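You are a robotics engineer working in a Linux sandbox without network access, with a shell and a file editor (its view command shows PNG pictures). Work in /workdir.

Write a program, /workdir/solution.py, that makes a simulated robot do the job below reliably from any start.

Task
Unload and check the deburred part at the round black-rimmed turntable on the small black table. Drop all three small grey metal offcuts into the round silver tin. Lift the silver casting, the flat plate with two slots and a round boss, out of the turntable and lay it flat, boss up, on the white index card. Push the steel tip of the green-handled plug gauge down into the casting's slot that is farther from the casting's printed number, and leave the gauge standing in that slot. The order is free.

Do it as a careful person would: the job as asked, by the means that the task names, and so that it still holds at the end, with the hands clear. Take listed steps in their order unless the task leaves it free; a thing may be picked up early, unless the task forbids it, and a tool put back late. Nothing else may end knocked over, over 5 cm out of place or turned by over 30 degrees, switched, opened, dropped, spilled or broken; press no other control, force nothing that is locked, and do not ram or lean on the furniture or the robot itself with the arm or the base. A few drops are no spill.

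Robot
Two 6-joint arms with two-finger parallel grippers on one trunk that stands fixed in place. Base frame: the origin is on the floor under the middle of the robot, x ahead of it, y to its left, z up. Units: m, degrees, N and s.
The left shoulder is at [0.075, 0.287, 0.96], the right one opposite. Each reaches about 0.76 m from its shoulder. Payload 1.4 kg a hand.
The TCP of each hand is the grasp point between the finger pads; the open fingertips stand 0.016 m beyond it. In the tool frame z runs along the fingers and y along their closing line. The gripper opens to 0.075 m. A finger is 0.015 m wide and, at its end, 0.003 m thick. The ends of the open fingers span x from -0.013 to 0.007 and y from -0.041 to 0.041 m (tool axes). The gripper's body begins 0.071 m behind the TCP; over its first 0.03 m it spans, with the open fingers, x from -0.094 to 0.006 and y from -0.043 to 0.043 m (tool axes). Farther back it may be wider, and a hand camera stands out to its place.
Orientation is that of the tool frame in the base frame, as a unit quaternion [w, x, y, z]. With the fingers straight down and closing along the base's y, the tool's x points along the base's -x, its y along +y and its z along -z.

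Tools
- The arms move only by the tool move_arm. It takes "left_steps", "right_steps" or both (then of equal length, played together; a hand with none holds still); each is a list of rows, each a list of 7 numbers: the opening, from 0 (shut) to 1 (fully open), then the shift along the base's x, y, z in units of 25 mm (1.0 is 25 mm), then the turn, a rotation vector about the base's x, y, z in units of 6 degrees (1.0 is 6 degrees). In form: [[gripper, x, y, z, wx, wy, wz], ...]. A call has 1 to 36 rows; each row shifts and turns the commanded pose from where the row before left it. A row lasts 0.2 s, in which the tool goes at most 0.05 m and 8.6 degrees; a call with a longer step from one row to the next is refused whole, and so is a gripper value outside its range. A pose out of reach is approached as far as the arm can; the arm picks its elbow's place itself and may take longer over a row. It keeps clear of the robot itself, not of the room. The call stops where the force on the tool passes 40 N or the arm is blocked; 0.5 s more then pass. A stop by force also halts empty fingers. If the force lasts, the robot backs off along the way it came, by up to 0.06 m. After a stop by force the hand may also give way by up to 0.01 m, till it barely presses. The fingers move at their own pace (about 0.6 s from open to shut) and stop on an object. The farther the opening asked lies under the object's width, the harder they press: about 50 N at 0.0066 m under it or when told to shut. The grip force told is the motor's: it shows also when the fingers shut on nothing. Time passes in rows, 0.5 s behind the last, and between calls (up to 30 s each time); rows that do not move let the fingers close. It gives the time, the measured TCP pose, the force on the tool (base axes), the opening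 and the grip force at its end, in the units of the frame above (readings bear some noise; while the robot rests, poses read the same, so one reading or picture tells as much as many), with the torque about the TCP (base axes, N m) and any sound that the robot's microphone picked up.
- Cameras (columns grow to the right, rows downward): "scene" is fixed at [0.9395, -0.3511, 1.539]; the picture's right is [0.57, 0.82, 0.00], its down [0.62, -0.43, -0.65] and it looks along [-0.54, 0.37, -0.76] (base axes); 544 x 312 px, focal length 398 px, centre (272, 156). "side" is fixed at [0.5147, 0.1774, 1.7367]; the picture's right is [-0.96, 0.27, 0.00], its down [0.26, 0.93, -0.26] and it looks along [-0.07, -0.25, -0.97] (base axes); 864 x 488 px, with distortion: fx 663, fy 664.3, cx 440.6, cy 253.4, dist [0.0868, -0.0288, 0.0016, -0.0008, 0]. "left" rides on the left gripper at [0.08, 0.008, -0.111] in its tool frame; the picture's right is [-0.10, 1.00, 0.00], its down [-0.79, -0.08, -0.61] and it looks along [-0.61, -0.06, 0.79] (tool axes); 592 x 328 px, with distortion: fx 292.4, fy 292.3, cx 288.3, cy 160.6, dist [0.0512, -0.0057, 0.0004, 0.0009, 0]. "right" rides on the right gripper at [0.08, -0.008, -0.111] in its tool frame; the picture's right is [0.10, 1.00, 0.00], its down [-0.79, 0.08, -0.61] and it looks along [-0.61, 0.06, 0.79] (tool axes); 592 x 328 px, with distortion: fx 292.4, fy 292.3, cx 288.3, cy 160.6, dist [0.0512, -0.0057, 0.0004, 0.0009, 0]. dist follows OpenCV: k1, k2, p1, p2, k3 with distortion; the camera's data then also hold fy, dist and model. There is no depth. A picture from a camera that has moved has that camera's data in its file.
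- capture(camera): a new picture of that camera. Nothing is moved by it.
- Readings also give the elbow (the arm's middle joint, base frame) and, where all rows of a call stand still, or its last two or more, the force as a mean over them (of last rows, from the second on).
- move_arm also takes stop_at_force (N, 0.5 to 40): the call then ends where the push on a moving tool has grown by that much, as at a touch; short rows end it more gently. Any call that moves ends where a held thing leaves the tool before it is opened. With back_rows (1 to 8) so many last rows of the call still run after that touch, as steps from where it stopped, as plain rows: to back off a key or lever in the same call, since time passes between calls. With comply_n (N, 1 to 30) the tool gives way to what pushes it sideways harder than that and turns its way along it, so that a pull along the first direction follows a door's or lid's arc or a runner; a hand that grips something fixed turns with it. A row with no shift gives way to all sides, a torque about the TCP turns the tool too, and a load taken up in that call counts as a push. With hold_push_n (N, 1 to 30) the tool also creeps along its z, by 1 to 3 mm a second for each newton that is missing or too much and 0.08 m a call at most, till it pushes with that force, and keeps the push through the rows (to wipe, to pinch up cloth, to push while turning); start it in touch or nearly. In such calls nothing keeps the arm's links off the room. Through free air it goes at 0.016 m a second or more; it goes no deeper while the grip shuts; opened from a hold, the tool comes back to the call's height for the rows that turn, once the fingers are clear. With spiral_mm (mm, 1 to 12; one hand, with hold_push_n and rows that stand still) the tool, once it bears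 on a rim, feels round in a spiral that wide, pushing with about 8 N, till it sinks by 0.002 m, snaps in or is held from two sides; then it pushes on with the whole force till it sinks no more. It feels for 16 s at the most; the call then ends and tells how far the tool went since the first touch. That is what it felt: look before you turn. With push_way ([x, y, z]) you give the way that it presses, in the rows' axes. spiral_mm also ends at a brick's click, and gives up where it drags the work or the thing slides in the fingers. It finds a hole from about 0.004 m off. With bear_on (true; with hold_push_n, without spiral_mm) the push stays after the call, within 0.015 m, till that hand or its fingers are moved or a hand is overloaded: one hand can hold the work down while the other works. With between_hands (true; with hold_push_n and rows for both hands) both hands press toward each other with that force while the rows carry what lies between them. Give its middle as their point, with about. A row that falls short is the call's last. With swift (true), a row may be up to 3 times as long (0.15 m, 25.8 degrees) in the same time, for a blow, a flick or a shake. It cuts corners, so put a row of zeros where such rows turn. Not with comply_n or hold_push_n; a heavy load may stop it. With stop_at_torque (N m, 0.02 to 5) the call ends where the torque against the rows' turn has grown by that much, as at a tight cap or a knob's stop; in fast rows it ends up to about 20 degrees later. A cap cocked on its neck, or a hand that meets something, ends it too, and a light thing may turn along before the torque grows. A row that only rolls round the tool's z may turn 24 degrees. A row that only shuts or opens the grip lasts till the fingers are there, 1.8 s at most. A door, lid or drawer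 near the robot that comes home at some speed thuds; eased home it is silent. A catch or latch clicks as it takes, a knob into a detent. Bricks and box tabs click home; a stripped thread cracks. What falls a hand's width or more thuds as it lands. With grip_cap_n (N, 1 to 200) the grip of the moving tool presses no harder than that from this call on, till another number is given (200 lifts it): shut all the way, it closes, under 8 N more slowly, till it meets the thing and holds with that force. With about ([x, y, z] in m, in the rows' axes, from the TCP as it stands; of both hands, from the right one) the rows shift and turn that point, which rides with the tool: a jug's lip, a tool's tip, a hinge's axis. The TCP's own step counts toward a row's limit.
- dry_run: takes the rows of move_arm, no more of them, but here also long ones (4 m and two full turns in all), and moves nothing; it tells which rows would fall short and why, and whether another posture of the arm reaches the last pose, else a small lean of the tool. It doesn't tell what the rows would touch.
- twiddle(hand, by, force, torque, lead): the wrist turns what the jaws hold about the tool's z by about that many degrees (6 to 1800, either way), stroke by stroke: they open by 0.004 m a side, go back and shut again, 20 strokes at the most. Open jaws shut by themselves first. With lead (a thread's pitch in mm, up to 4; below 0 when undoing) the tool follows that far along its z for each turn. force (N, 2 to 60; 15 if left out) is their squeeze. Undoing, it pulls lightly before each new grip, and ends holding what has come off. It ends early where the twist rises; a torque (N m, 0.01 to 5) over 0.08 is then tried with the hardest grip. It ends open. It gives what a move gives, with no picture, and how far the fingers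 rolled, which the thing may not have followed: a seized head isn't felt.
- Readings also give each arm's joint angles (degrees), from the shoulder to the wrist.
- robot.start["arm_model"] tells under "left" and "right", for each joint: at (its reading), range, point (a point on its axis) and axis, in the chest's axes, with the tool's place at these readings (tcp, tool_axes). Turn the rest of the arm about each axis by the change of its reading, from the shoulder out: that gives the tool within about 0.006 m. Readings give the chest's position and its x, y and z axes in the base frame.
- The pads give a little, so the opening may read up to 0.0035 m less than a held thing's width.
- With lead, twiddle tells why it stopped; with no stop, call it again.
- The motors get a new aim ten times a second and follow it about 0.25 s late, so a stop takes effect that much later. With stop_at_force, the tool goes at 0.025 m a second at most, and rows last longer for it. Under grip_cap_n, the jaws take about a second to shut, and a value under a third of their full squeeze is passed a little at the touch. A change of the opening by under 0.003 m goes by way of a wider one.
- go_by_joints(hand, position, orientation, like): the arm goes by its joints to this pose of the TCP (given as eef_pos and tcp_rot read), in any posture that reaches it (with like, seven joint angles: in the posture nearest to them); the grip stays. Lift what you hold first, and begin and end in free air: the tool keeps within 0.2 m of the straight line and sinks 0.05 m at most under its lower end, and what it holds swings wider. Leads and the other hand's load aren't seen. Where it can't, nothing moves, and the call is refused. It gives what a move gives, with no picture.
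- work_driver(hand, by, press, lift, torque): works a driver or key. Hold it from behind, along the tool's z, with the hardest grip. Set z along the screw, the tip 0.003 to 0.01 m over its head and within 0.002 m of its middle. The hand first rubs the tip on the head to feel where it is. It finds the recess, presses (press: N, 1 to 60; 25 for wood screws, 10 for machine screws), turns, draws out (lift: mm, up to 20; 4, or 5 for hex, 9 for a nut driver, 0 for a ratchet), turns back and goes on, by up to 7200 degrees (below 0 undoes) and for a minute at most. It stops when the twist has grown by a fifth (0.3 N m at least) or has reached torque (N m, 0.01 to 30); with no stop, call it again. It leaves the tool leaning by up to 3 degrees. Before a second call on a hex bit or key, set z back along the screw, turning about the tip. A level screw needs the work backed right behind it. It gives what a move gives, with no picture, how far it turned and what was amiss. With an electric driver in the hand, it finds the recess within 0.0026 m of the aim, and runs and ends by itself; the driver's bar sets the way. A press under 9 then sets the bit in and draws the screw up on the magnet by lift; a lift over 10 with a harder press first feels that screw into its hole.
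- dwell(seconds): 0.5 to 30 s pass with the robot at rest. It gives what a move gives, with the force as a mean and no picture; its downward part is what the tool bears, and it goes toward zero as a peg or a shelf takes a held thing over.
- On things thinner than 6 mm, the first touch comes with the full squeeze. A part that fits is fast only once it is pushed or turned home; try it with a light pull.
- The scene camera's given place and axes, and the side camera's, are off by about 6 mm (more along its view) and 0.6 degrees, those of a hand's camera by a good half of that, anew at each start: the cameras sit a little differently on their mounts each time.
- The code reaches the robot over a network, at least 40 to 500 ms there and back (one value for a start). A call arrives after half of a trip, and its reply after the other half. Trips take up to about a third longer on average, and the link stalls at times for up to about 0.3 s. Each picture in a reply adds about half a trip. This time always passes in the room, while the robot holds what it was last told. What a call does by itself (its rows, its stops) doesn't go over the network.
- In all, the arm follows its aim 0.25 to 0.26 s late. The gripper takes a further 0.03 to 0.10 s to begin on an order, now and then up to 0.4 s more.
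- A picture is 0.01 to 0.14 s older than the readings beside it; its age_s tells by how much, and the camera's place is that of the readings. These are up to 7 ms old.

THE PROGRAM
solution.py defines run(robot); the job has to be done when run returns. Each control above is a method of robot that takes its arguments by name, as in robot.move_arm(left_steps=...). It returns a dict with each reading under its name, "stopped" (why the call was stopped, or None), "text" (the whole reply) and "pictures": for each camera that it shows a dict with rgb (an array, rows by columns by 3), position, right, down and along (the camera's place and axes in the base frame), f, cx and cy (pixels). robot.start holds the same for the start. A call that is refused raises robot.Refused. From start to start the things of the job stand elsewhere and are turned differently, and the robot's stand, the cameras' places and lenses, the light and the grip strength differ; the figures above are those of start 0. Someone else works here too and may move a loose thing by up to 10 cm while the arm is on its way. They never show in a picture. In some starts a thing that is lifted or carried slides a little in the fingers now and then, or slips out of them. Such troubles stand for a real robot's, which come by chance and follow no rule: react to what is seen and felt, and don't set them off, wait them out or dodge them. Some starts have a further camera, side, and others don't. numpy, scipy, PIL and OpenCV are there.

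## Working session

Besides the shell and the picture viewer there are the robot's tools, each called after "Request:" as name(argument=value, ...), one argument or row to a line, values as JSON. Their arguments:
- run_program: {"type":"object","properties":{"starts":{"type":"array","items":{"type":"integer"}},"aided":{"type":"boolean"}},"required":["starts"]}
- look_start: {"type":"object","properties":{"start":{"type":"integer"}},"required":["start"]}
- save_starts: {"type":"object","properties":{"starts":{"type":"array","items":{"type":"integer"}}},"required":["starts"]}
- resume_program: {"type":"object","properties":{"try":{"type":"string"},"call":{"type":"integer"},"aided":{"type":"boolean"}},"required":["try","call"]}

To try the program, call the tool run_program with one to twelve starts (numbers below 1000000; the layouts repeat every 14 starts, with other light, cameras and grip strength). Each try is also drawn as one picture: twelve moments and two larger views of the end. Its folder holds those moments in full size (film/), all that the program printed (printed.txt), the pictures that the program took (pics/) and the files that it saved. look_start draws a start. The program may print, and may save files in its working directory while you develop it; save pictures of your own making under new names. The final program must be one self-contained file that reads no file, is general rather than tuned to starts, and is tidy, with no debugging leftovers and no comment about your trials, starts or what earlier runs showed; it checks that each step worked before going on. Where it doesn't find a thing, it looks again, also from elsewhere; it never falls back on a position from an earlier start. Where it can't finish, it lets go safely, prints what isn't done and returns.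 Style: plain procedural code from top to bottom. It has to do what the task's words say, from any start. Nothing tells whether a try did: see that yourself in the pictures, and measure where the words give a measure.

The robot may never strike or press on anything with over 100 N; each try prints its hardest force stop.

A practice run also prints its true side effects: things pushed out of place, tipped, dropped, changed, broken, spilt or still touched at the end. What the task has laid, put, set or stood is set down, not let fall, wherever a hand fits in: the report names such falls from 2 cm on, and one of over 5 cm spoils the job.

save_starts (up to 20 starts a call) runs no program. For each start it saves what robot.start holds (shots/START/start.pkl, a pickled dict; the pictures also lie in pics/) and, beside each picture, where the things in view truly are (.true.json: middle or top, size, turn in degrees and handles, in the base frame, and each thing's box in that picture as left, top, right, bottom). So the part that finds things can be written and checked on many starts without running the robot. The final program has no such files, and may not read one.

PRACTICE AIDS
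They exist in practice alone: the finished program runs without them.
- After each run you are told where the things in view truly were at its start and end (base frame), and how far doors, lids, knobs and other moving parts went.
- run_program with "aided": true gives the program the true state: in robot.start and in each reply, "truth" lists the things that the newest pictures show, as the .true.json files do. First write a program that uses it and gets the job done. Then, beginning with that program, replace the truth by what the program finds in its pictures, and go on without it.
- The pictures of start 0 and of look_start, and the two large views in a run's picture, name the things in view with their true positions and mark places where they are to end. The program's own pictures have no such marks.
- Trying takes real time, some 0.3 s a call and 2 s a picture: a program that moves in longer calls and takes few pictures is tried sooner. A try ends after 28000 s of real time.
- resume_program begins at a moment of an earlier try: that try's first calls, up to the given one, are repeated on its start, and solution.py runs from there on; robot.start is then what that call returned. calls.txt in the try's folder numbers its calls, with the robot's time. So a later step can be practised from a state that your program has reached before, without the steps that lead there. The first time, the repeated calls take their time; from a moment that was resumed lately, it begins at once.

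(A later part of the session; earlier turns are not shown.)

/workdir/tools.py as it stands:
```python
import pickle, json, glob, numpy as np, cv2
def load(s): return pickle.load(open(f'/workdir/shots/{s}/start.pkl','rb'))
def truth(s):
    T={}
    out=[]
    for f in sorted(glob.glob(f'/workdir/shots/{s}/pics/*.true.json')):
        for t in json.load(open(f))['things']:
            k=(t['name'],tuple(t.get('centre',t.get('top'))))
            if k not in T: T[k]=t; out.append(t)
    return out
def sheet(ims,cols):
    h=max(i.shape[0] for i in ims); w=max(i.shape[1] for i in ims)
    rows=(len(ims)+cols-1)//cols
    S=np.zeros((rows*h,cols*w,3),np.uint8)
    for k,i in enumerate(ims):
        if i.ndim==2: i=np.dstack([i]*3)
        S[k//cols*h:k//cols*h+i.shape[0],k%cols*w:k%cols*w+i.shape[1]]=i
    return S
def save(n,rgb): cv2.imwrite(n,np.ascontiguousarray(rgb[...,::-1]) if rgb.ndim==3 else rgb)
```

View /workdir/v/side_b.png

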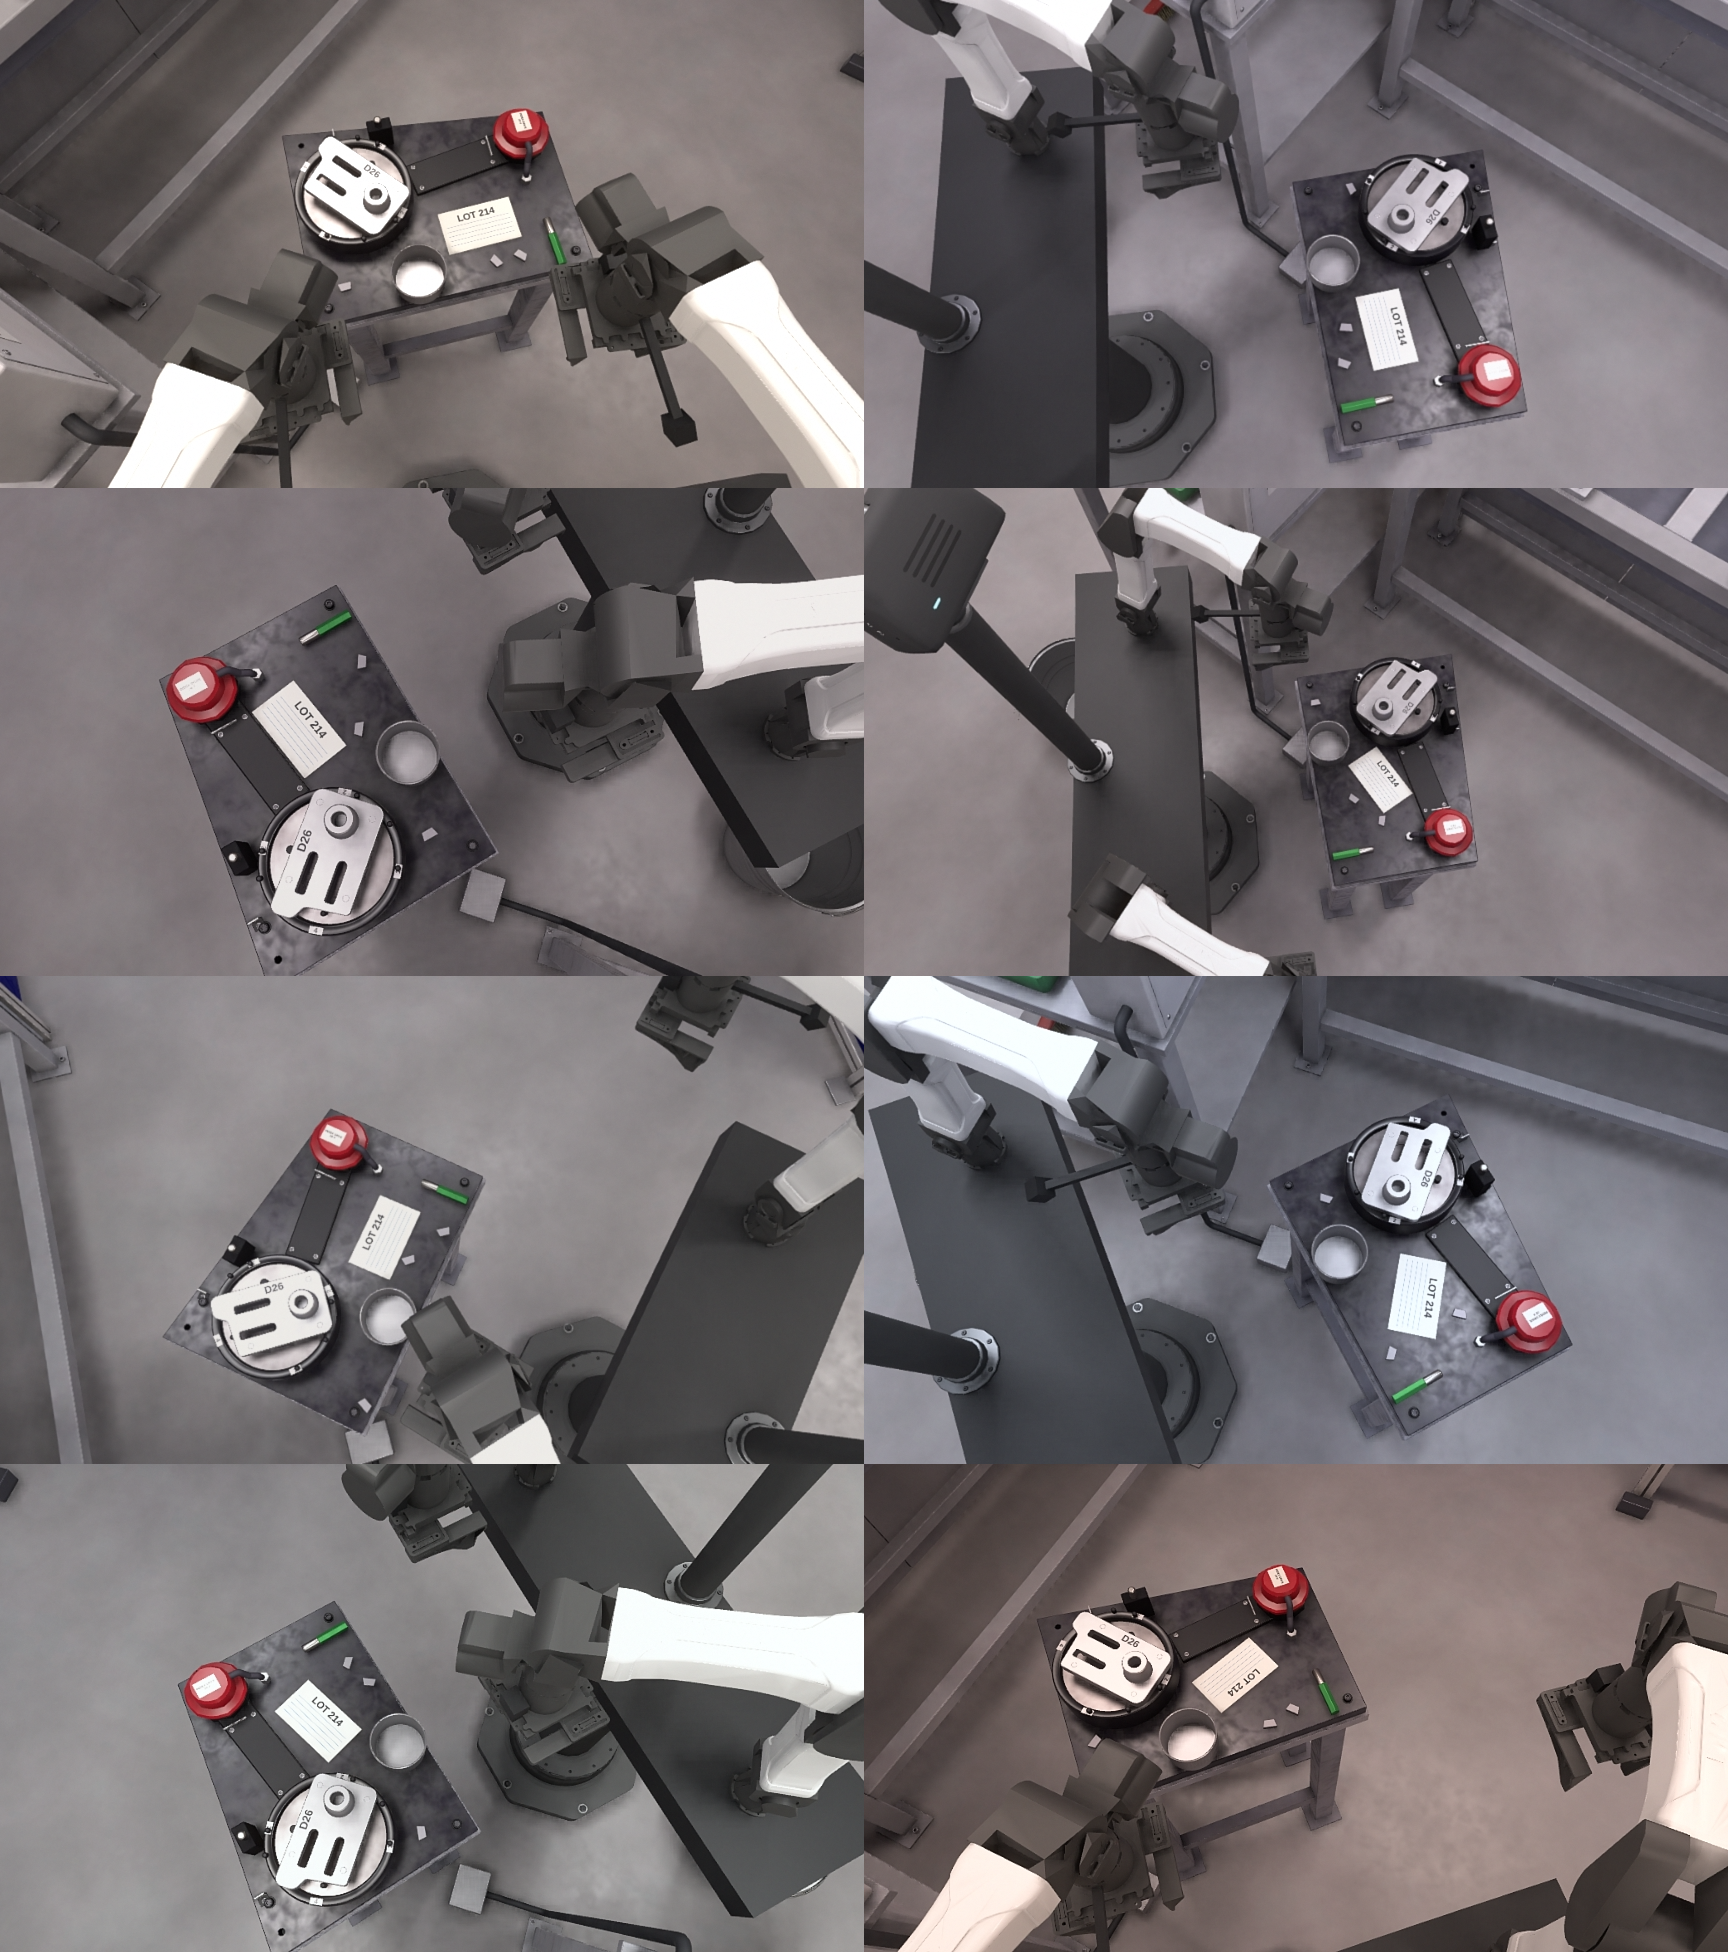

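```bash
cd /workdir; cat > kin.py <<'E'
import numpy as np
from scipy.spatial.transform import Rotation as Rot
def fk(model,q,chest=np.array([0,0,0.96])):
    R=np.eye(3); t=np.zeros(3); pts=[]
    for a,p,ax,qi in zip(model['at'],model['point'],model['axis'],q):
        p=np.array(p); ax=np.array(ax,float)
        pts.append(R@p+t+chest)
        if np.linalg.norm(ax)<.5: continue
        r=Rot.from_rotvec(ax/np.linalg.norm(ax)*np.radians(qi-a)).as_matrix()
        t=t+R@(p-r@p); R=R@r
    return R@np.array(model['tcp'])+t+chest, R@np.array(model['tool_axes']).T, np.array(pts)
E
python3 -c "
from tools import *; from kin import *
np.set_printoptions(precision=4,suppress=True)
for s in (0,3):
  d=load(s)
  for h in ('left','right'):
    m=d['arm_model'][h]
    for q in ([0,0,0,90,90,90,0],):
        p,R,P=fk(m,q); print(h,q,p); print(R); print(P)
m=load(0)['arm_model']
for h in m:
  for i in (0,1,3,4,5,6):
    q=np.array([0,0,0,90,90,90,0.]); q[i]+=10
    p,R,P=fk(m[h],q); print(h,i,p,R[:,0],R[:,2])
"
python3 -c "
from tools import *
a=load(0)['pictures']['side']['rgb'][90:470,190:490]
save('v/a.png',cv2.resize(a,None,fx=3.5,fy=3.5,interpolation=cv2.INTER_CUBIC))
"
```

```text
left [0, 0, 0, 90, 90, 90, 0] [0.281  0.3001 1.0437]
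[[-1.      0.      0.    ]
 [ 0.      1.      0.0001]
 [-0.      0.0001 -1.    ]]
[[0.06   0.3    0.9191]
 [0.08   0.3    0.96  ]
 [0.08   0.3    0.96  ]
 [0.08   0.3    1.224 ]
 [0.325  0.3    1.284 ]
 [0.3645 0.3001 1.2101]
 [0.325  0.3    1.1747]]
right [0, 0, 0, 90, 90, 90, 0] [ 0.281  -0.3001  1.0437]
[[-1.      0.0001  0.0001]
 [ 0.0001  1.      0.    ]
 [-0.      0.     -1.    ]]
[[ 0.06   -0.3     0.9191]
 [ 0.0801 -0.3     0.96  ]
 [ 0.0801 -0.3     0.96  ]
 [ 0.08   -0.3     1.224 ]
 [ 0.325  -0.3     1.284 ]
 [ 0.3644 -0.3     1.21  ]
 [ 0.325  -0.3     1.1747]]
left [0, 0, 0, 90, 90, 90, 0] [0.281  0.3    1.0436]
[[-1.     -0.     -0.0001]
 [-0.      1.     -0.    ]
 [ 0.0001 -0.     -1.    ]]
[[0.06   0.3    0.9191]
 [0.08   0.2999 0.96  ]
 [0.08   0.2999 0.96  ]
 [0.0801 0.3    1.224 ]
 [0.325  0.3    1.2839]
 [0.3645 0.3    1.21  ]
 [0.325  0.3    1.1746]]
right [0, 0, 0, 90, 90, 90, 0] [ 0.2809 -0.2999  1.0437]
[[-1.      0.0001 -0.0001]
 [ 0.0001  1.     -0.    ]
 [-0.     -0.     -1.    ]]
[[ 0.06   -0.3     0.9191]
 [ 0.08   -0.3     0.96  ]
 [ 0.08   -0.3     0.96  ]
 [ 0.08   -0.3     1.224 ]
 [ 0.325  -0.3     1.284 ]
 [ 0.3645 -0.3     1.21  ]
 [ 0.325  -0.3     1.1747]]
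left 0 [0.2777 0.2617 1.0437] [-0.9848  0.1737 -0.    ] [ 0.      0.0001 -1.    ]
left 1 [0.2925 0.3001 1.0075] [-0.9848  0.      0.1736] [-0.1736  0.0001 -0.9848]
left 3 [0.2466 0.3001 1.0115] [-0.9848  0.      0.1736] [-0.1736  0.0001 -0.9848]
left 4 [0.2399 0.3001 1.055 ] [-0.9848  0.      0.1736] [-0.1736  0.0001 -0.9848]
left 5 [0.281  0.329  1.0462] [-1.  0. -0.] [ 0.      0.1737 -0.9848]
left 6 [0.2817 0.2924 1.0437] [-0.9848 -0.1736 -0.    ] [ 0.      0.0001 -1.    ]
right 0 [ 0.2776 -0.2617  1.0437] [-0.9848 -0.1736 -0.    ] [ 0.0001  0.     -1.    ]
right 1 [ 0.2925 -0.3001  1.0076] [-0.9848  0.0001  0.1736] [-0.1736  0.     -0.9848]
right 3 [ 0.2466 -0.3001  1.0116] [-0.9848  0.0001  0.1736] [-0.1736  0.     -0.9848]
right 4 [ 0.2399 -0.3001  1.055 ] [-0.9848  0.0001  0.1736] [-0.1736  0.     -0.9848]
right 5 [ 0.281  -0.3289  1.0463] [-1.      0.0001 -0.    ] [ 0.     -0.1736 -0.9848]
right 6 [ 0.2816 -0.2924  1.0437] [-0.9848  0.1737 -0.    ] [ 0.0001  0.     -1.    ]
```

View /workdir/v/a.png

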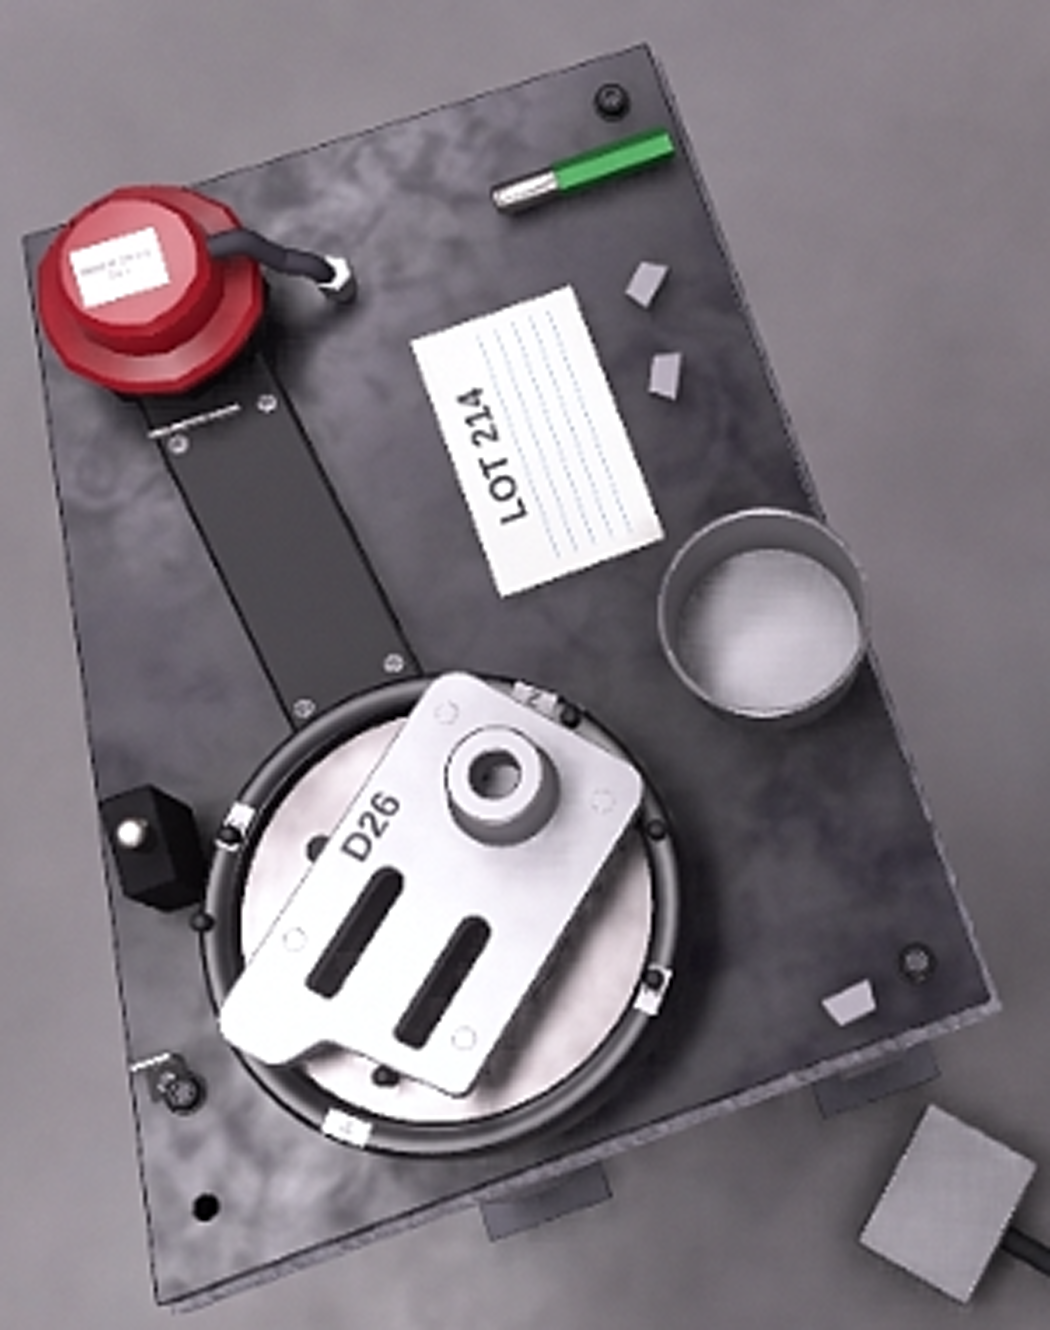

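```bash
cd /workdir; cat >> kin.py <<'E'
def ik(hand,p,R):
    """returns joint angles (6) deg, slack (m)"""
    s=1 if hand=='right' else -1
    W=p-0.044*R[:,0]-0.1664*R[:,2]
    d=W-np.array([0.06,-0.3*s,0.96])
    az=np.arctan2(d[1],d[0]); r=np.array([np.cos(az),np.sin(az),0]); t=np.array([-r[1],r[0],0]); up=np.array([0,0,1.])
    z=R[:,2]
    th=np.arctan2(z@r,-z[2]); sw=np.arcsin(np.clip(z@t,-1,1))
    x0=-np.cos(th)*r-np.sin(th)*up; y0=np.cross(z,x0)
    ro=np.arctan2(R[:,0]@y0,R[:,0]@x0)
    a=np.hypot(d[0],d[1])-0.02-0.0739*np.sin(th); b=d[2]+0.0739*np.cos(th)
    D=np.hypot(a,b); L1,L2=0.264,0.2522
    c=np.clip((D*D-L1*L1-L2*L2)/(2*L1*L2),-1,1); e=np.arccos(c)
    q2=np.arctan2(a,b)-np.arctan2(L2*np.sin(e),L1+L2*np.cos(e))
    q2=np.degrees(q2); q3=np.degrees(e)+13.76
    q4=180-q2-q3-np.degrees(th)
    return np.array([s*np.degrees(az),q2,q3,q4,90-s*np.degrees(sw),s*np.degrees(ro)]),L1+L2-D
def ok(hand,p,R,slack=0.008,m=4):
    q,sl=ik(hand,p,R)
    return sl>slack and abs(q[3])<88-m and abs(q[5])<118-m and 2+m<q[4]<178-m and q[1]<118-m
def frame(az,lean):
    """tool z leans by lean toward azimuth az, camera below (lean>0) ; lean<0 camera on top"""
    az,lean=np.radians([az,lean]); r=np.array([np.cos(az),np.sin(az),0]); up=np.array([0,0,1.])
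    z=np.sin(lean)*r-np.cos(lean)*up; x=-np.cos(lean)*r-np.sin(lean)*up
    return np.array([x,np.cross(z,x),z]).T
E
python3 -c "
from tools import *; from kin import *
np.set_printoptions(precision=3,suppress=True)
m=load(0)['arm_model']
for h in m:
  q=[20,40,0,70,30,60,25]; p,R,_=fk(m[h],q); print(ik(h,p,R))
def rng(h,p,lean):
    rad=np.degrees(np.arctan2(p[1]-(0.3 if h=='left' else -0.3),p[0]-0.06))
    a=[az for az in range(-180,180,5) if ok(h,np.array(p),frame(az,lean))]
    if not a: return '-'
    out=[];st=a[0];pr=a[0]
    for v in a[1:]+[999]:
        if v!=pr+5: out.append(f'{st}..{pr}'); st=v
        pr=v
    return ','.join(out)
for s in range(14):
    T={t['name']:t for t in truth(s)}
    c=np.array(T['finished casting']['centre']); boss=c+[-.032,-.032,.012]; card=np.array(T['index card']['centre'])
    print(s,'boss',boss,'card',card, T['index card']['yaw'])
    for h in ('left','right'):
        print('   ',h,'boss',{l:rng(h,boss,l) for l in (20,30,40,50,60)},'card',{l:rng(h,card+[0,0,.035],l) for l in (20,30,40,50,60)})
    print('    ins',{l:rng('right',card+[0,0,.065],l) for l in (-60,-45,-30,-20,-10)})
"

```

```text
(array([19.992, 40.017, 69.986, 29.997, 60.003, 24.992]), np.float64(0.060866841537692284))
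(array([19.986, 40.014, 69.97 , 30.018, 59.995, 24.988]), np.float64(0.06083258409446041))
0 boss [ 0.622 -0.002  0.831] card [ 0.575 -0.169  0.741] -85.0
    left boss {20: '-', 30: '-', 40: '-40..-15', 50: '-70..10', 60: '-80..20'} card {20: '-', 30: '-', 40: '-', 50: '-', 60: '-65..-20'}
    right boss {20: '-', 30: '-', 40: '15..45', 50: '-15..70', 60: '-25..80'} card {20: '-65..90', 30: '-65..95', 40: '-65..95', 50: '-65..95', 60: '-60..90'}
    ins {-60: '-105..-90,120..130', -45: '-105..-90,120..135', -30: '-105..-90,115..135', -20: '-105..-90,115..135', -10: '-105..-90,115..135'}
1 boss [0.658 0.104 0.831] card [ 0.624 -0.061  0.741] 63.0
    left boss {20: '-', 30: '-', 40: '-40..5', 50: '-60..25', 60: '-70..35'} card {20: '-', 30: '-', 40: '-', 50: '-55..-10', 60: '-70..5'}
    right boss {20: '-', 30: '-', 40: '-', 50: '-', 60: '-'} card {20: '-', 30: '-', 40: '-20..65', 50: '-30..75', 60: '-35..80'}
    ins {-60: '-', -45: '-', -30: '-', -20: '-', -10: '-'}
2 boss [0.587 0.033 0.831] card [ 0.54  -0.134  0.741] -85.0
    left boss {20: '-', 30: '-50..0', 40: '-75..25', 50: '-85..30', 60: '-90..35'} card {20: '-', 30: '-', 40: '-45..-35', 50: '-80..-5', 60: '-90..5'}
    right boss {20: '-', 30: '-', 40: '5..60', 50: '-15..80', 60: '-20..85'} card {20: '-90..130', 30: '-75..115', 40: '-70..110', 50: '-65..105', 60: '-65..100'}
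    ins {-60: '-100..-85,120..140', -45: '-100..-80,115..140', -30: '-100..-75,115..140', -20: '-100..-70,110..140', -10: '-100..-70,105..140'}
3 boss [0.587 0.104 0.831] card [ 0.54  -0.063  0.741] -85.0
    left boss {20: '-', 30: '-75..30', 40: '-85..45', 50: '-90..45', 60: '-90..50'} card {20: '-', 30: '-55..-15', 40: '-85..10', 50: '-95..20', 60: '-100..25'}
    right boss {20: '-', 30: '-', 40: '-', 50: '15..60', 60: '-5..80'} card {20: '-45..100', 30: '-50..105', 40: '-50..105', 50: '-50..105', 60: '-50..100'}
    ins {-60: '-90..-80,135..145', -45: '-95..-80,130..145', -30: '-95..-80,130..145', -20: '-95..-80,130..145', -10: '-90..-80,130..145'}
4 boss [0.587 0.033 0.831] card [ 0.54  -0.134  0.741] -85.0
    left boss {20: '-', 30: '-50..0', 40: '-75..25', 50: '-85..30', 60: '-90..35'} card {20: '-', 30: '-', 40: '-45..-35', 50: '-80..-5', 60: '-90..5'}
    right boss {20: '-', 30: '-', 40: '5..60', 50: '-15..80', 60: '-20..85'} card {20: '-90..130', 30: '-75..115', 40: '-70..110', 50: '-65..105', 60: '-65..100'}
    ins {-60: '-100..-85,120..140', -45: '-100..-80,115..140', -30: '-100..-75,115..140', -20: '-100..-70,110..140', -10: '-100..-70,105..140'}
5 boss [0.622 0.068 0.831] card [ 0.585 -0.055  0.741] -117.0
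    left boss {20: '-', 30: '-', 40: '-65..20', 50: '-75..30', 60: '-80..35'} card {20: '-', 30: '-', 40: '-60..-10', 50: '-80..10', 60: '-85..20'}
    right boss {20: '-', 30: '-', 40: '-', 50: '15..50', 60: '-5..70'} card {20: '-', 30: '-20..70', 40: '-35..85', 50: '-40..90', 60: '-40..90'}
    ins {-60: '-90..-90,140..140', -45: '-95..-90,140..145', -30: '-95..-95,145..145', -20: '-', -10: '-'}
6 boss [0.658 0.033 0.831] card [ 0.61  -0.134  0.741] -85.0
    left boss {20: '-', 30: '-', 40: '-', 50: '-55..5', 60: '-70..20'} card {20: '-', 30: '-', 40: '-', 50: '-', 60: '-60..-20'}
    right boss {20: '-', 30: '-', 40: '-', 50: '-', 60: '0..60'} card {20: '-', 30: '-35..65', 40: '-45..80', 50: '-50..80', 60: '-50..85'}
    ins {-60: '-100..-95,130..135', -45: '-100..-100,130..135', -30: '-105..-100,135..135', -20: '-', -10: '-'}
7 boss [0.658 0.104 0.831] card [ 0.61  -0.063  0.741] -85.0
    left boss {20: '-', 30: '-', 40: '-40..5', 50: '-60..25', 60: '-70..35'} card {20: '-', 30: '-', 40: '-', 50: '-65..-5', 60: '-75..10'}
    right boss {20: '-', 30: '-', 40: '-', 50: '-', 60: '-'} card {20: '-', 30: '0..50', 40: '-25..75', 50: '-35..80', 60: '-40..85'}
    ins {-60: '140..140', -45: '-95..-95', -30: '-', -20: '-', -10: '-'}
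8 boss [0.622 0.139 0.831] card [ 0.624 -0.024  0.741] 102.0
    left boss {20: '-', 30: '-50..15', 40: '-70..35', 50: '-75..45', 60: '-80..50'} card {20: '-', 30: '-', 40: '-', 50: '-65..5', 60: '-75..15'}
    right boss {20: '-', 30: '-', 40: '-', 50: '-', 60: '35..40'} card {20: '-', 30: '-', 40: '-5..55', 50: '-20..75', 60: '-30..80'}
    ins {-60: '-', -45: '-', -30: '-', -20: '-', -10: '-'}
9 boss [0.552 0.068 0.831] card [ 0.531 -0.064  0.741] -61.0
    left boss {20: '-70..20', 30: '-90..40', 40: '-95..45', 50: '-100..50', 60: '-100..50'} card {20: '-', 30: '-65..-10', 40: '-90..15', 50: '-95..20', 60: '-100..25'}
    right boss {20: '-', 30: '-', 40: '0..75', 50: '-15..85', 60: '-20..95'} card {20: '-55..110', 30: '-55..110', 40: '-55..110', 50: '-55..105', 60: '-50..105'}
    ins {-60: '-90..-80,130..145', -45: '-95..-75,130..145', -30: '-95..-75,130..150', -20: '-95..-75,125..145', -10: '-90..-75,125..145'}
10 boss [0.622 0.139 0.831] card [ 0.575 -0.028  0.741] -85.0
    left boss {20: '-', 30: '-50..15', 40: '-70..35', 50: '-75..45', 60: '-80..50'} card {20: '-', 30: '-', 40: '-75..10', 50: '-85..20', 60: '-90..25'}
    right boss {20: '-', 30: '-', 40: '-', 50: '-', 60: '35..40'} card {20: '-', 30: '-15..70', 40: '-30..85', 50: '-35..90', 60: '-40..95'}
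    ins {-60: '-90..-85,145..145', -45: '-90..-90,145..145', -30: '-90..-90,150..150', -20: '-', -10: '-'}
11 boss [ 0.622 -0.002  0.831] card [ 0.59  -0.16   0.741] -126.0
    left boss {20: '-', 30: '-', 40: '-40..-15', 50: '-70..10', 60: '-80..20'} card {20: '-', 30: '-', 40: '-', 50: '-', 60: '-60..-20'}
    right boss {20: '-', 30: '-', 40: '15..45', 50: '-15..70', 60: '-25..80'} card {20: '-35..65', 30: '-55..85', 40: '-60..85', 50: '-60..90', 60: '-60..90'}
    ins {-60: '-100..-95,125..130', -45: '-105..-95,125..135', -30: '-105..-95,125..135', -20: '-105..-95,125..135', -10: '-105..-100,130..135'}
12 boss [0.587 0.033 0.831] card [ 0.561 -0.123  0.741] 109.0
    left boss {20: '-', 30: '-50..0', 40: '-75..25', 50: '-85..30', 60: '-90..35'} card {20: '-', 30: '-', 40: '-', 50: '-75..-5', 60: '-85..5'}
    right boss {20: '-', 30: '-', 40: '5..60', 50: '-15..80', 60: '-20..85'} card {20: '-55..95', 30: '-60..100', 40: '-60..100', 50: '-60..100', 60: '-55..95'}
    ins {-60: '-100..-85,125..135', -45: '-100..-85,125..140', -30: '-100..-85,120..140', -20: '-100..-85,120..140', -10: '-100..-85,120..140'}
13 boss [0.658 0.033 0.831] card [ 0.636 -0.117  0.741] 115.0
    left boss {20: '-', 30: '-', 40: '-', 50: '-55..5', 60: '-70..20'} card {20: '-', 30: '-', 40: '-', 50: '-', 60: '-45..-30'}
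    right boss {20: '-', 30: '-', 40: '-', 50: '-', 60: '0..60'} card {20: '-', 30: '5..30', 40: '-30..65', 50: '-40..75', 60: '-45..80'}
    ins {-60: '-100..-100,135..135', -45: '-', -30: '-', -20: '-', -10: '-'}
```

```bash
cd /workdir; cat > lib0.py <<'E'
import numpy as np, pickle, time
from scipy.spatial.transform import Rotation as Rot
def frame(az,lean):
    az,lean=np.radians([az,lean]); r=np.array([np.cos(az),np.sin(az),0]); up=np.array([0,0,1.])
    z=np.sin(lean)*r-np.cos(lean)*up; x=-np.cos(lean)*r-np.sin(lean)*up
    return np.array([x,np.cross(z,x),z]).T
def pose(r,h):
    w,x,y,z=r[h+'_tcp_rot']; return np.array(r[h+'_eef_pos']),Rot.from_quat([x,y,z,w]).as_matrix()
S={}; LOG=[]
def init(robot):
    S['robot']=robot; S['r']=robot.start
    for h in ('left','right'): S[h]=pose(robot.start,h); S[h+'g']=1.0
def go(h,p,R,g=None,v=0.03,w=6,still=0,tag='',**kw):
    p0,R0=S[h]; p=np.array(p,float)
    if g is not None: S[h+'g']=g
    rv=Rot.from_matrix(R@R0.T).as_rotvec(degrees=True)
    n=int(max(1,np.ceil(np.linalg.norm(p-p0)/v),np.ceil(np.linalg.norm(rv)/w)))
    rows=[[S[h+'g'],*((p-p0)/n/0.025),*(rv/n/6)]]*n+[[S[h+'g'],0,0,0,0,0,0]]*still
    rows=[[float(x) for x in r] for r in rows]
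    for k in range(0,len(rows),36):
        r=S['robot'].move_arm(**{h+'_steps':rows[k:k+36]},**kw)
    S[h]=(p,R); S['r']=r
    pm,Rm=pose(r,h)
    print(tag,h,'t',r['clock'],'cmd',np.round(p,4),'err mm',np.round((pm-p)*1e3,1),'rot',np.round(Rot.from_matrix(Rm@R.T).as_rotvec(degrees=True),1),'F',r[h+'_wrist_force'],'w',r[h+'_gripper_width'],r['stopped'],list(r['pictures']))
    LOG.append(dict(tag=tag,hand=h,cmd=(p,R),r=r))
    return r
def dump(): pickle.dump(LOG,open('log.pkl','wb'))
E
cat lib0.py > solution.py; cat >> solution.py <<'E'
def run(robot):
    init(robot)
    r=go('right',[0.40,-0.25,0.95],frame(10,0),tag='a'); print(r['text']); print(r.keys())
    go('right',[0.40,-0.25,0.95],frame(10,0),tag='a0')
    go('right',[0.45,-0.18,0.92],frame(15,0),g=0,tag='b')
    go('right',[0.48,-0.25,0.83],frame(5,0),g=1,tag='c')
    go('right',[0.50,-0.286,0.79],frame(5,10),tag='d')
    go('right',[0.50,-0.2,0.82],frame(15,20),tag='e')
    go('right',[0.35,-0.35,0.95],frame(15,0),tag='f')
    go('left',[0.45,0.1,0.97],frame(-25,0),tag='g')
    go('left',[0.52,0.08,0.95],frame(-25,10),tag='h')
    go('left',[0.56,0.03,0.91],frame(-25,25),tag='i')
    go('left',[0.58,0.02,0.87],frame(-28,42),tag='j')
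    go('left',[0.45,0.1,0.97],frame(-25,0),tag='k')
    dump()
E
```

```text
(no output)
```

Request:
run_program(
  starts=[0],
  aided=true,
)

```text
start 0: the program ran to its end; ended at 20 s after 12 calls; force stops 0; side effects: none; picture: runs/002_start0/film.png
truly, at the start (base frame, m): sprue offcut middle [0.509, -0.227, 0.744], turned -135.0 degrees; offcut tin middle [0.499, -0.053, 0.765], turned -135.0 degrees; sprue offcut middle [0.512, -0.181, 0.744], turned -115.0 degrees; sprue offcut middle [0.507, 0.11, 0.744], turned 6.0 degrees; finished casting middle [0.654, 0.03, 0.819], turned -135.0 degrees; index card middle [0.575, -0.169, 0.741], turned -85.0 degrees; plug gauge middle [0.523, -0.286, 0.747], turned -85.0 degrees; deburred slot top [0.659, 0.062, 0.797], turned -135.0 degrees
truly, at the end (base frame, m): sprue offcut middle [0.509, -0.227, 0.744], turned -135.0 degrees; offcut tin middle [0.499, -0.053, 0.765], turned -135.0 degrees; sprue offcut middle [0.512, -0.181, 0.744], turned -115.0 degrees; sprue offcut middle [0.507, 0.11, 0.744], turned 6.0 degrees; finished casting middle [0.654, 0.03, 0.819], turned -135.0 degrees; index card middle [0.575, -0.169, 0.741], turned -85.0 degrees; plug gauge middle [0.523, -0.286, 0.747], turned -85.0 degrees; deburred slot top [0.659, 0.062, 0.797], turned -135.0 degrees; black turntable middle [0.656, 0.03, 0.763], turned to -0.0 degrees (shut 0.0, open 360.0)
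truly, parts that move: black turntable turns from 0 (shut) to 360 (open) degrees: -0 at the start, -0 to -0 on the way, -0 at the end
0.9953]
left_tcp_rot: [0.001, -0.001, 1.0, -0.006]
left_wrist_force: [0.4, -0.9, 0.7]
left_torque: [0.04, -0.05, 0.01]
left_gripper_width: 0.075
left_gripper_force: 0.0
left_joint angles: [41.2, 11.2, 0.0, 88.8, 79.5, 89.6, 41.3]
left_elbow: [0.112, 0.2523, 1.2191]
right_eef_pos: [0.3995, -0.2509, 0.9501]
right_tcp_rot: [0.003, -0.09, 0.996, 0.0]
right_wrist_force: [-8.7, -2.1, -3.6]
right_torque: [0.07, -0.05, 0.07]
right_gripper_width: 0.075
right_gripper_force: 0.1
right_joint angles: [8.4, 25.5, 0.0, 80.1, 74.2, 90.0, -1.8]
right_elbow: [0.1907, -0.2786, 1.1967]
right joints allow a turn about the tool's z of: [120.0, -120.0]
chest position: [-0.0001, 0.0, 0.9601]
chest axes: [[1.0, 0.0, 0.0], [0.0, 1.0, 0.0], [0.0, 0.0, 1.0]]
dict_keys(['stopped', 'text', 'clock', 'left_eef_pos', 'left_tcp_rot', 'left_wrist_force', 'left_torque', 'left_gripper_width', 'left_gripper_force', 'left_joint angles', 'left_elbow', 'right_eef_pos', 'right_tcp_rot', 'right_wrist_force', 'right_torque', 'right_gripper_width', 'right_gripper_force', 'right_joint angles', 'right_elbow', "right joints allow a turn about the tool's z of", 'chest position', 'chest axes', 'truth', 'pictures'])
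a0 right t 3.6 cmd [ 0.4  -0.25  0.95] err mm [-0.3 -0.8  0.2] rot [ 0.  -0.3  0.3] F [-4.8, -0.7, -1.5] w 0.075 None []
b right t 5.1 cmd [ 0.45 -0.18  0.92] err mm [ 0.1 -1.8  2.8] rot [ 0.2 -0.3 -0.1] F [-11.2, -4.1, -2.5] w 0.0 None []
c right t 6.6 cmd [ 0.48 -0.25  0.83] err mm [1.2 2.  7.9] rot [-0.1 -0.8  0. ] F [-5.3, 0.1, 1.2] w 0.0751 None []
d right t 7.7 cmd [ 0.5   -0.286  0.79 ] err mm [-2.2  1.4 -5.7] rot [-0.2  0.9 -0.2] F [6.5, 2.0, -0.8] w 0.0751 None []
e right t 9.2 cmd [ 0.5  -0.2   0.82] err mm [-2.3  0.9 -4. ] rot [-0.2  1.  -0.1] F [8.2, 2.0, -1.8] w 0.0751 None []
f right t 11.7 cmd [ 0.35 -0.35  0.95] err mm [-1.   2.3 -6.1] rot [ 0.   0.7 -0.2] F [-0.7, 0.1, -2.7] w 0.0751 None []
g left t 13.6 cmd [0.45 0.1  0.97] err mm [-49.6  -8.8   7.4] rot [-1.8 -2.3  7.3] F [-10.7, 4.4, -5.6] w 0.075 None []
h left t 14.9 cmd [0.52 0.08 0.95] err mm [-57.4  -4.8  10.6] rot [-1.8  0.3  7.1] F [-11.9, 5.2, -4.1] w 0.075 None []
i left t 16.4 cmd [0.56 0.03 0.91] err mm [-56.2  -2.8  -1.6] rot [-2.6  2.1  6.4] F [-2.7, 2.6, -2.1] w 0.075 None []
j left t 17.7 cmd [0.58 0.02 0.87] err mm [-56.8  -3.1  -1.5] rot [-3.9  2.9  5.6] F [6.3, -3.9, -0.6] w 0.075 None []
k left t 20.0 cmd [0.45 0.1  0.97] err mm [-48.3  -9.    7.2] rot [-1.7 -2.6  6.9] F [-6.9, 3.8, -4.6] w 0.075 None []
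```

```bash
cd /workdir; ls runs/002_start0 runs/002_start0/*/; cat runs/002_start0/calls.txt | cut -c1-200; python3 -c "
import pickle
L=pickle.load(open('runs/002_start0/log.pkl','rb'))
print(L[7]['r']['text'])
"
```

```text
runs/002_start0:
calls.txt
film
film.png
log.pkl
pics
printed.txt
solution.py

runs/002_start0/film/:
00_0s.png
01_0s.png
02_5s.png
03_5s.png
04_5s.png
05_12s.png
06_12s.png
07_18s.png
08_18s.png
09_18s.png
10_20s.png
11_20s.png

runs/002_start0/pics/:
000_left.json
000_left.png
000_right.json
000_right.png
000_scene.json
000_scene.png
000_side.json
000_side.png
1 2.7 s move_arm
2 3.6 s move_arm
3 5.1 s move_arm
4 6.6 s move_arm
5 7.7 s move_arm
6 9.2 s move_arm
7 11.7 s move_arm
8 13.6 s move_arm
9 14.9 s move_arm
10 16.4 s move_arm
11 17.7 s move_arm
12 20.0 s move_arm
clock: 13.6
left_eef_pos: [0.4004, 0.0912, 0.9774]
left_tcp_rot: [0.023, 0.154, 0.988, -0.011]
left_wrist_force: [-10.7, 4.4, -5.6]
left_torque: [-0.18, -0.29, 0.05]
left_gripper_width: 0.075
left_gripper_force: 0.1
left_joint angles: [30.1, 38.1, 0.0, 53.7, 85.2, 89.8, 12.3]
left_elbow: [0.2169, 0.208, 1.168]
left hand out of reach, approached as far as the arm can: row 6 (row 6: joint 4 at its end (1 is at the shoulder); short by 0.028 m and 4.0 degrees)
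right_eef_pos: [0.3492, -0.3485, 0.9438]
right_tcp_rot: [-0.006, -0.128, 0.992, 0.001]
right_wrist_force: [0.5, 1.3, -2.0]
right_torque: [0.01, -0.02, -0.05]
right_gripper_width: 0.0751
right_gripper_force: 0.0
right_joint angles: [-6.3, 14.6, 0.0, 96.4, 69.7, 90.1, -21.1]
right_elbow: [0.1442, -0.3101, 1.214]
left joints allow a turn about the tool's z of: [130.0, -110.0]
chest position: [-0.0001, 0.0, 0.9601]
chest axes: [[1.0, 0.0, 0.0], [0.0, 1.0, 0.0], [0.0, 0.0, 1.0]]
```

View /workdir/runs/002_start0/film.png

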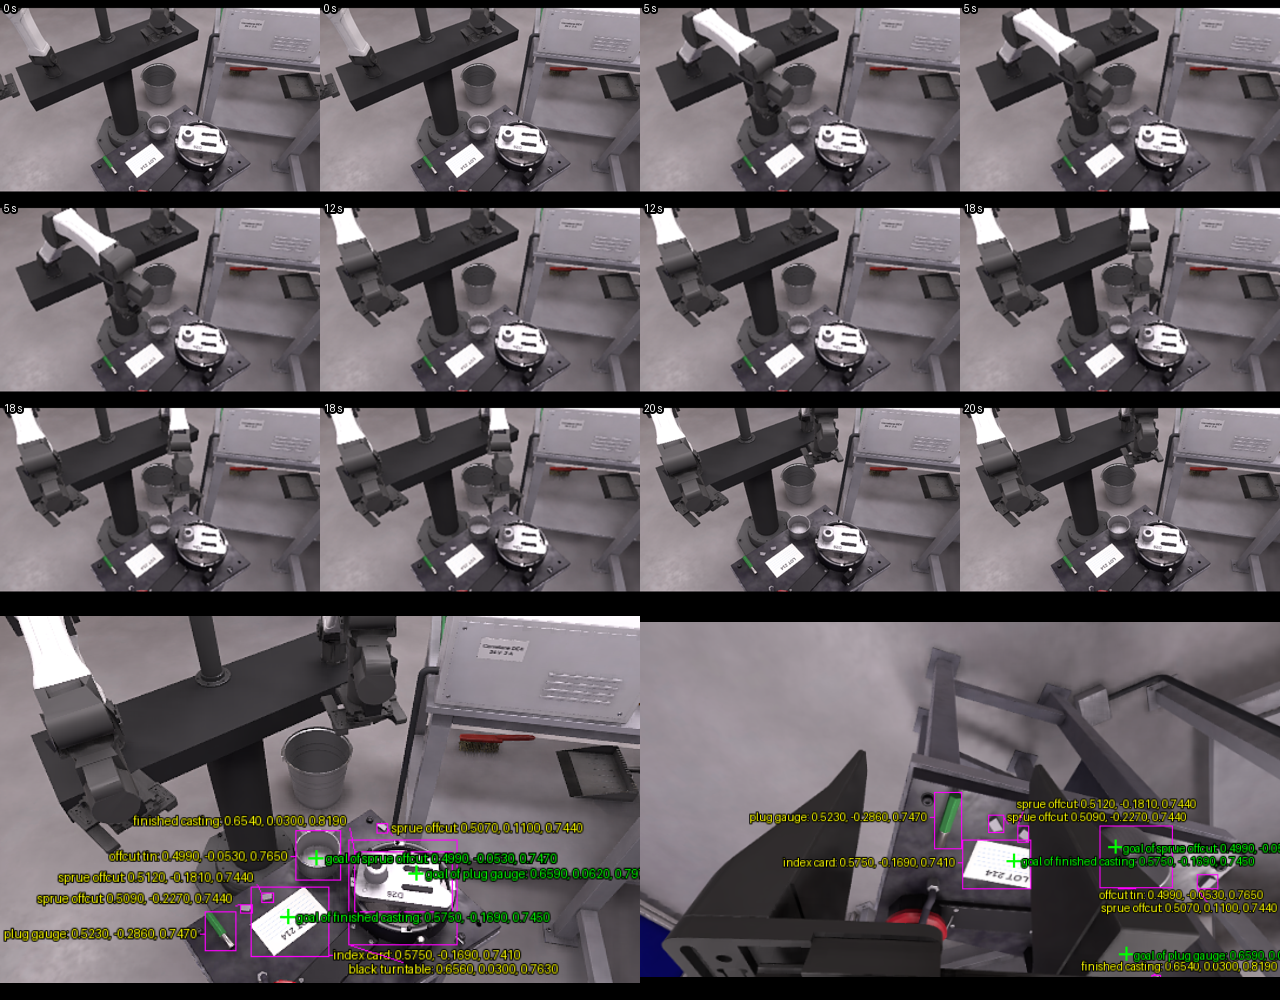

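```bash
cd /workdir; python3 - <<'E'
s=open('kin.py').read()
i=s.index('def ik'); j=s.index('def frame')
open('lib0.py','a').write(s[i:j]+'''
def cap(c,tag=''):
    t=time.time(); r=S['robot'].capture(camera=c); LOG.append(dict(tag=tag,cam=c,r=r)); return r
def see(h,p,az,lean,g=None,tag=''):
    R=frame(az,lean)
    if not ok(h,np.array(p),R): print('unreachable',tag,p,ik(h,np.array(p),R)); return
    go(h,p,R,g=g,tag=tag,still=1); return cap(h,tag)
''')
E
cat lib0.py > solution.py; cat >> solution.py <<'E'
def run(robot):
    init(robot)
    r=see('right',[0.42,-0.22,0.92],10,0,tag='a'); print(r['text'][:300]); print(r.keys())
    see('right',[0.50,-0.17,0.88],15,10,tag='b')
    see('right',[0.48,-0.25,0.82],5,0,g=1,tag='c')
    see('right',[0.51,-0.286,0.78],5,10,tag='d')
    see('right',[0.53,-0.2,0.82],15,20,tag='e')
    cap('side'); cap('scene')
    see('right',[0.58,-0.17,0.84],15,45,tag='e2')
    cap('side'); cap('scene')
    see('right',[0.56,-0.08,0.90],25,30,tag='e3')
    see('right',[0.50,-0.24,0.85],-80,10,tag='e4')
    see('right',[0.50,-0.24,0.85],-10,10,tag='e5')
    see('right',[0.50,-0.24,0.85],90,10,tag='e6')
    see('right',[0.35,-0.35,0.95],15,0,tag='f')
    see('left',[0.45,0.1,0.92],-25,10,tag='g')
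    see('left',[0.53,0.08,0.91],-25,20,tag='h')
    see('left',[0.57,0.04,0.89],-25,33,tag='i')
    see('left',[0.60,0.01,0.87],-28,45,tag='j')
    cap('side'); cap('scene')
    see('left',[0.49,0.0,0.87],-35,20,tag='k')
    see('left',[0.40,0.1,0.92],-25,5,tag='l')
    dump()
E
```

```text
(no output)
```

Request:
run_program(
  starts=[0],
  aided=true,
)

```text
start 0: the program ran to its end; ended at 46 s after 40 calls; force stops 0; side effects: none; picture: runs/003_start0/film.png
truly, at the start (base frame, m): sprue offcut middle [0.509, -0.227, 0.744], turned -135.0 degrees; offcut tin middle [0.499, -0.053, 0.765], turned -135.0 degrees; sprue offcut middle [0.512, -0.181, 0.744], turned -115.0 degrees; sprue offcut middle [0.507, 0.11, 0.744], turned 6.0 degrees; finished casting middle [0.654, 0.03, 0.819], turned -135.0 degrees; index card middle [0.575, -0.169, 0.741], turned -85.0 degrees; plug gauge middle [0.523, -0.286, 0.747], turned -85.0 degrees; deburred slot top [0.659, 0.062, 0.797], turned -135.0 degrees
truly, at the end (base frame, m): sprue offcut middle [0.509, -0.227, 0.744], turned -135.0 degrees; offcut tin middle [0.499, -0.053, 0.765], turned -135.0 degrees; sprue offcut middle [0.512, -0.181, 0.744], turned -115.0 degrees; sprue offcut middle [0.507, 0.11, 0.744], turned 6.0 degrees; finished casting middle [0.654, 0.03, 0.819], turned -135.0 degrees; index card middle [0.575, -0.169, 0.741], turned -85.0 degrees; plug gauge middle [0.523, -0.286, 0.747], turned -85.0 degrees; deburred slot top [0.659, 0.062, 0.797], turned -135.0 degrees; black turntable middle [0.656, 0.03, 0.763], turned to -0.0 degrees (shut 0.0, open 360.0)
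truly, parts that move: black turntable turns from 0 (shut) to 360 (open) degrees: -0 at the start, -0 to -0 on the way, -0 at the end
a right t 3.3 cmd [ 0.42 -0.22  0.92] err mm [ 0.6 -0.9  1.9] rot [ 0.2 -0.7  0.1] F [-9.3, -2.1, -2.6] w 0.075 None []
taken
dict_keys(['stopped', 'text', 'taken', 'truth', 'pictures'])
b right t 5.3 cmd [ 0.5  -0.17  0.88] err mm [-1.1 -3.2  3.1] rot [ 0.1  0.1 -0.7] F [-10.3, -2.4, -1.4] w 0.075 None []
c right t 7.4 cmd [ 0.48 -0.25  0.82] err mm [1.6 0.8 5.9] rot [ 0.  -0.8  0.3] F [-7.0, -0.7, 1.3] w 0.075 None []
d right t 9.1 cmd [ 0.51  -0.286  0.78 ] err mm [-0.3  0.8  2.3] rot [-0.3  0.1 -0.2] F [3.8, 0.6, 0.2] w 0.075 None []
e right t 11.1 cmd [ 0.53 -0.2   0.82] err mm [-4.  -3.2 -6.6] rot [-0.4  1.4 -0.5] F [2.2, -1.1, -0.7] w 0.075 None []
e2 right t 13.8 cmd [ 0.58 -0.17  0.84] err mm [-1.1 -2.  -5.7] rot [-0.3  0.9 -0.1] F [4.5, 0.9, -1.5] w 0.075 None []
e3 right t 16.4 cmd [ 0.56 -0.08  0.9 ] err mm [-0.5 -1.5  1.9] rot [ 0.3 -0.6 -0.3] F [-6.5, -3.6, -1.2] w 0.075 None []
e4 right t 21.2 cmd [ 0.5  -0.24  0.85] err mm [2.3 0.3 3.3] rot [-0.2 -0.3  0.4] F [0.3, 0.3, -0.4] w 0.075 None []
e5 right t 24.8 cmd [ 0.5  -0.24  0.85] err mm [-0.7 -2.8  1.9] rot [-0.2 -0.  -0.7] F [0.9, 0.0, 0.7] w 0.075 None []
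e6 right t 29.4 cmd [ 0.5  -0.24  0.85] err mm [ 1.1 -2.8 -2.2] rot [-0.2 -0.  -0.6] F [2.0, -1.2, -0.1] w 0.075 None []
f right t 33.1 cmd [ 0.35 -0.35  0.95] err mm [ 3.5  0.4 -2.6] rot [0.5 0.1 0.6] F [4.1, 0.1, 0.3] w 0.075 None []
g left t 35.7 cmd [0.45 0.1  0.92] err mm [-2.3  0.   3.2] rot [-0.1 -0.3  0.2] F [-5.2, 2.9, -1.7] w 0.075 None []
h left t 37.5 cmd [0.53 0.08 0.91] err mm [-2.3 -1.   5.2] rot [ 0.1 -0.5  0.1] F [-8.3, 4.2, -2.1] w 0.075 None []
i left t 39.3 cmd [0.57 0.04 0.89] err mm [-0.3  2.5  1. ] rot [0.2 0.1 0.1] F [3.7, -0.9, 0.4] w 0.075 None []
j left t 41.0 cmd [0.6  0.01 0.87] err mm [ 0.   3.3 -1.2] rot [0.2 0.2 0.7] F [-0.1, 0.2, -0.2] w 0.075 None []
k left t 43.8 cmd [0.49 0.   0.87] err mm [0.  1.2 6. ] rot [-0.3 -0.4  0.2] F [-9.6, 6.5, -2.0] w 0.075 None []
l left t 46.0 cmd [0.4  0.1  0.92] err mm [ 0.7 -2.5 -2.5] rot [ 0.   0.4 -0.4] F [5.3, -3.8, 0.3] w 0.075 None []
```

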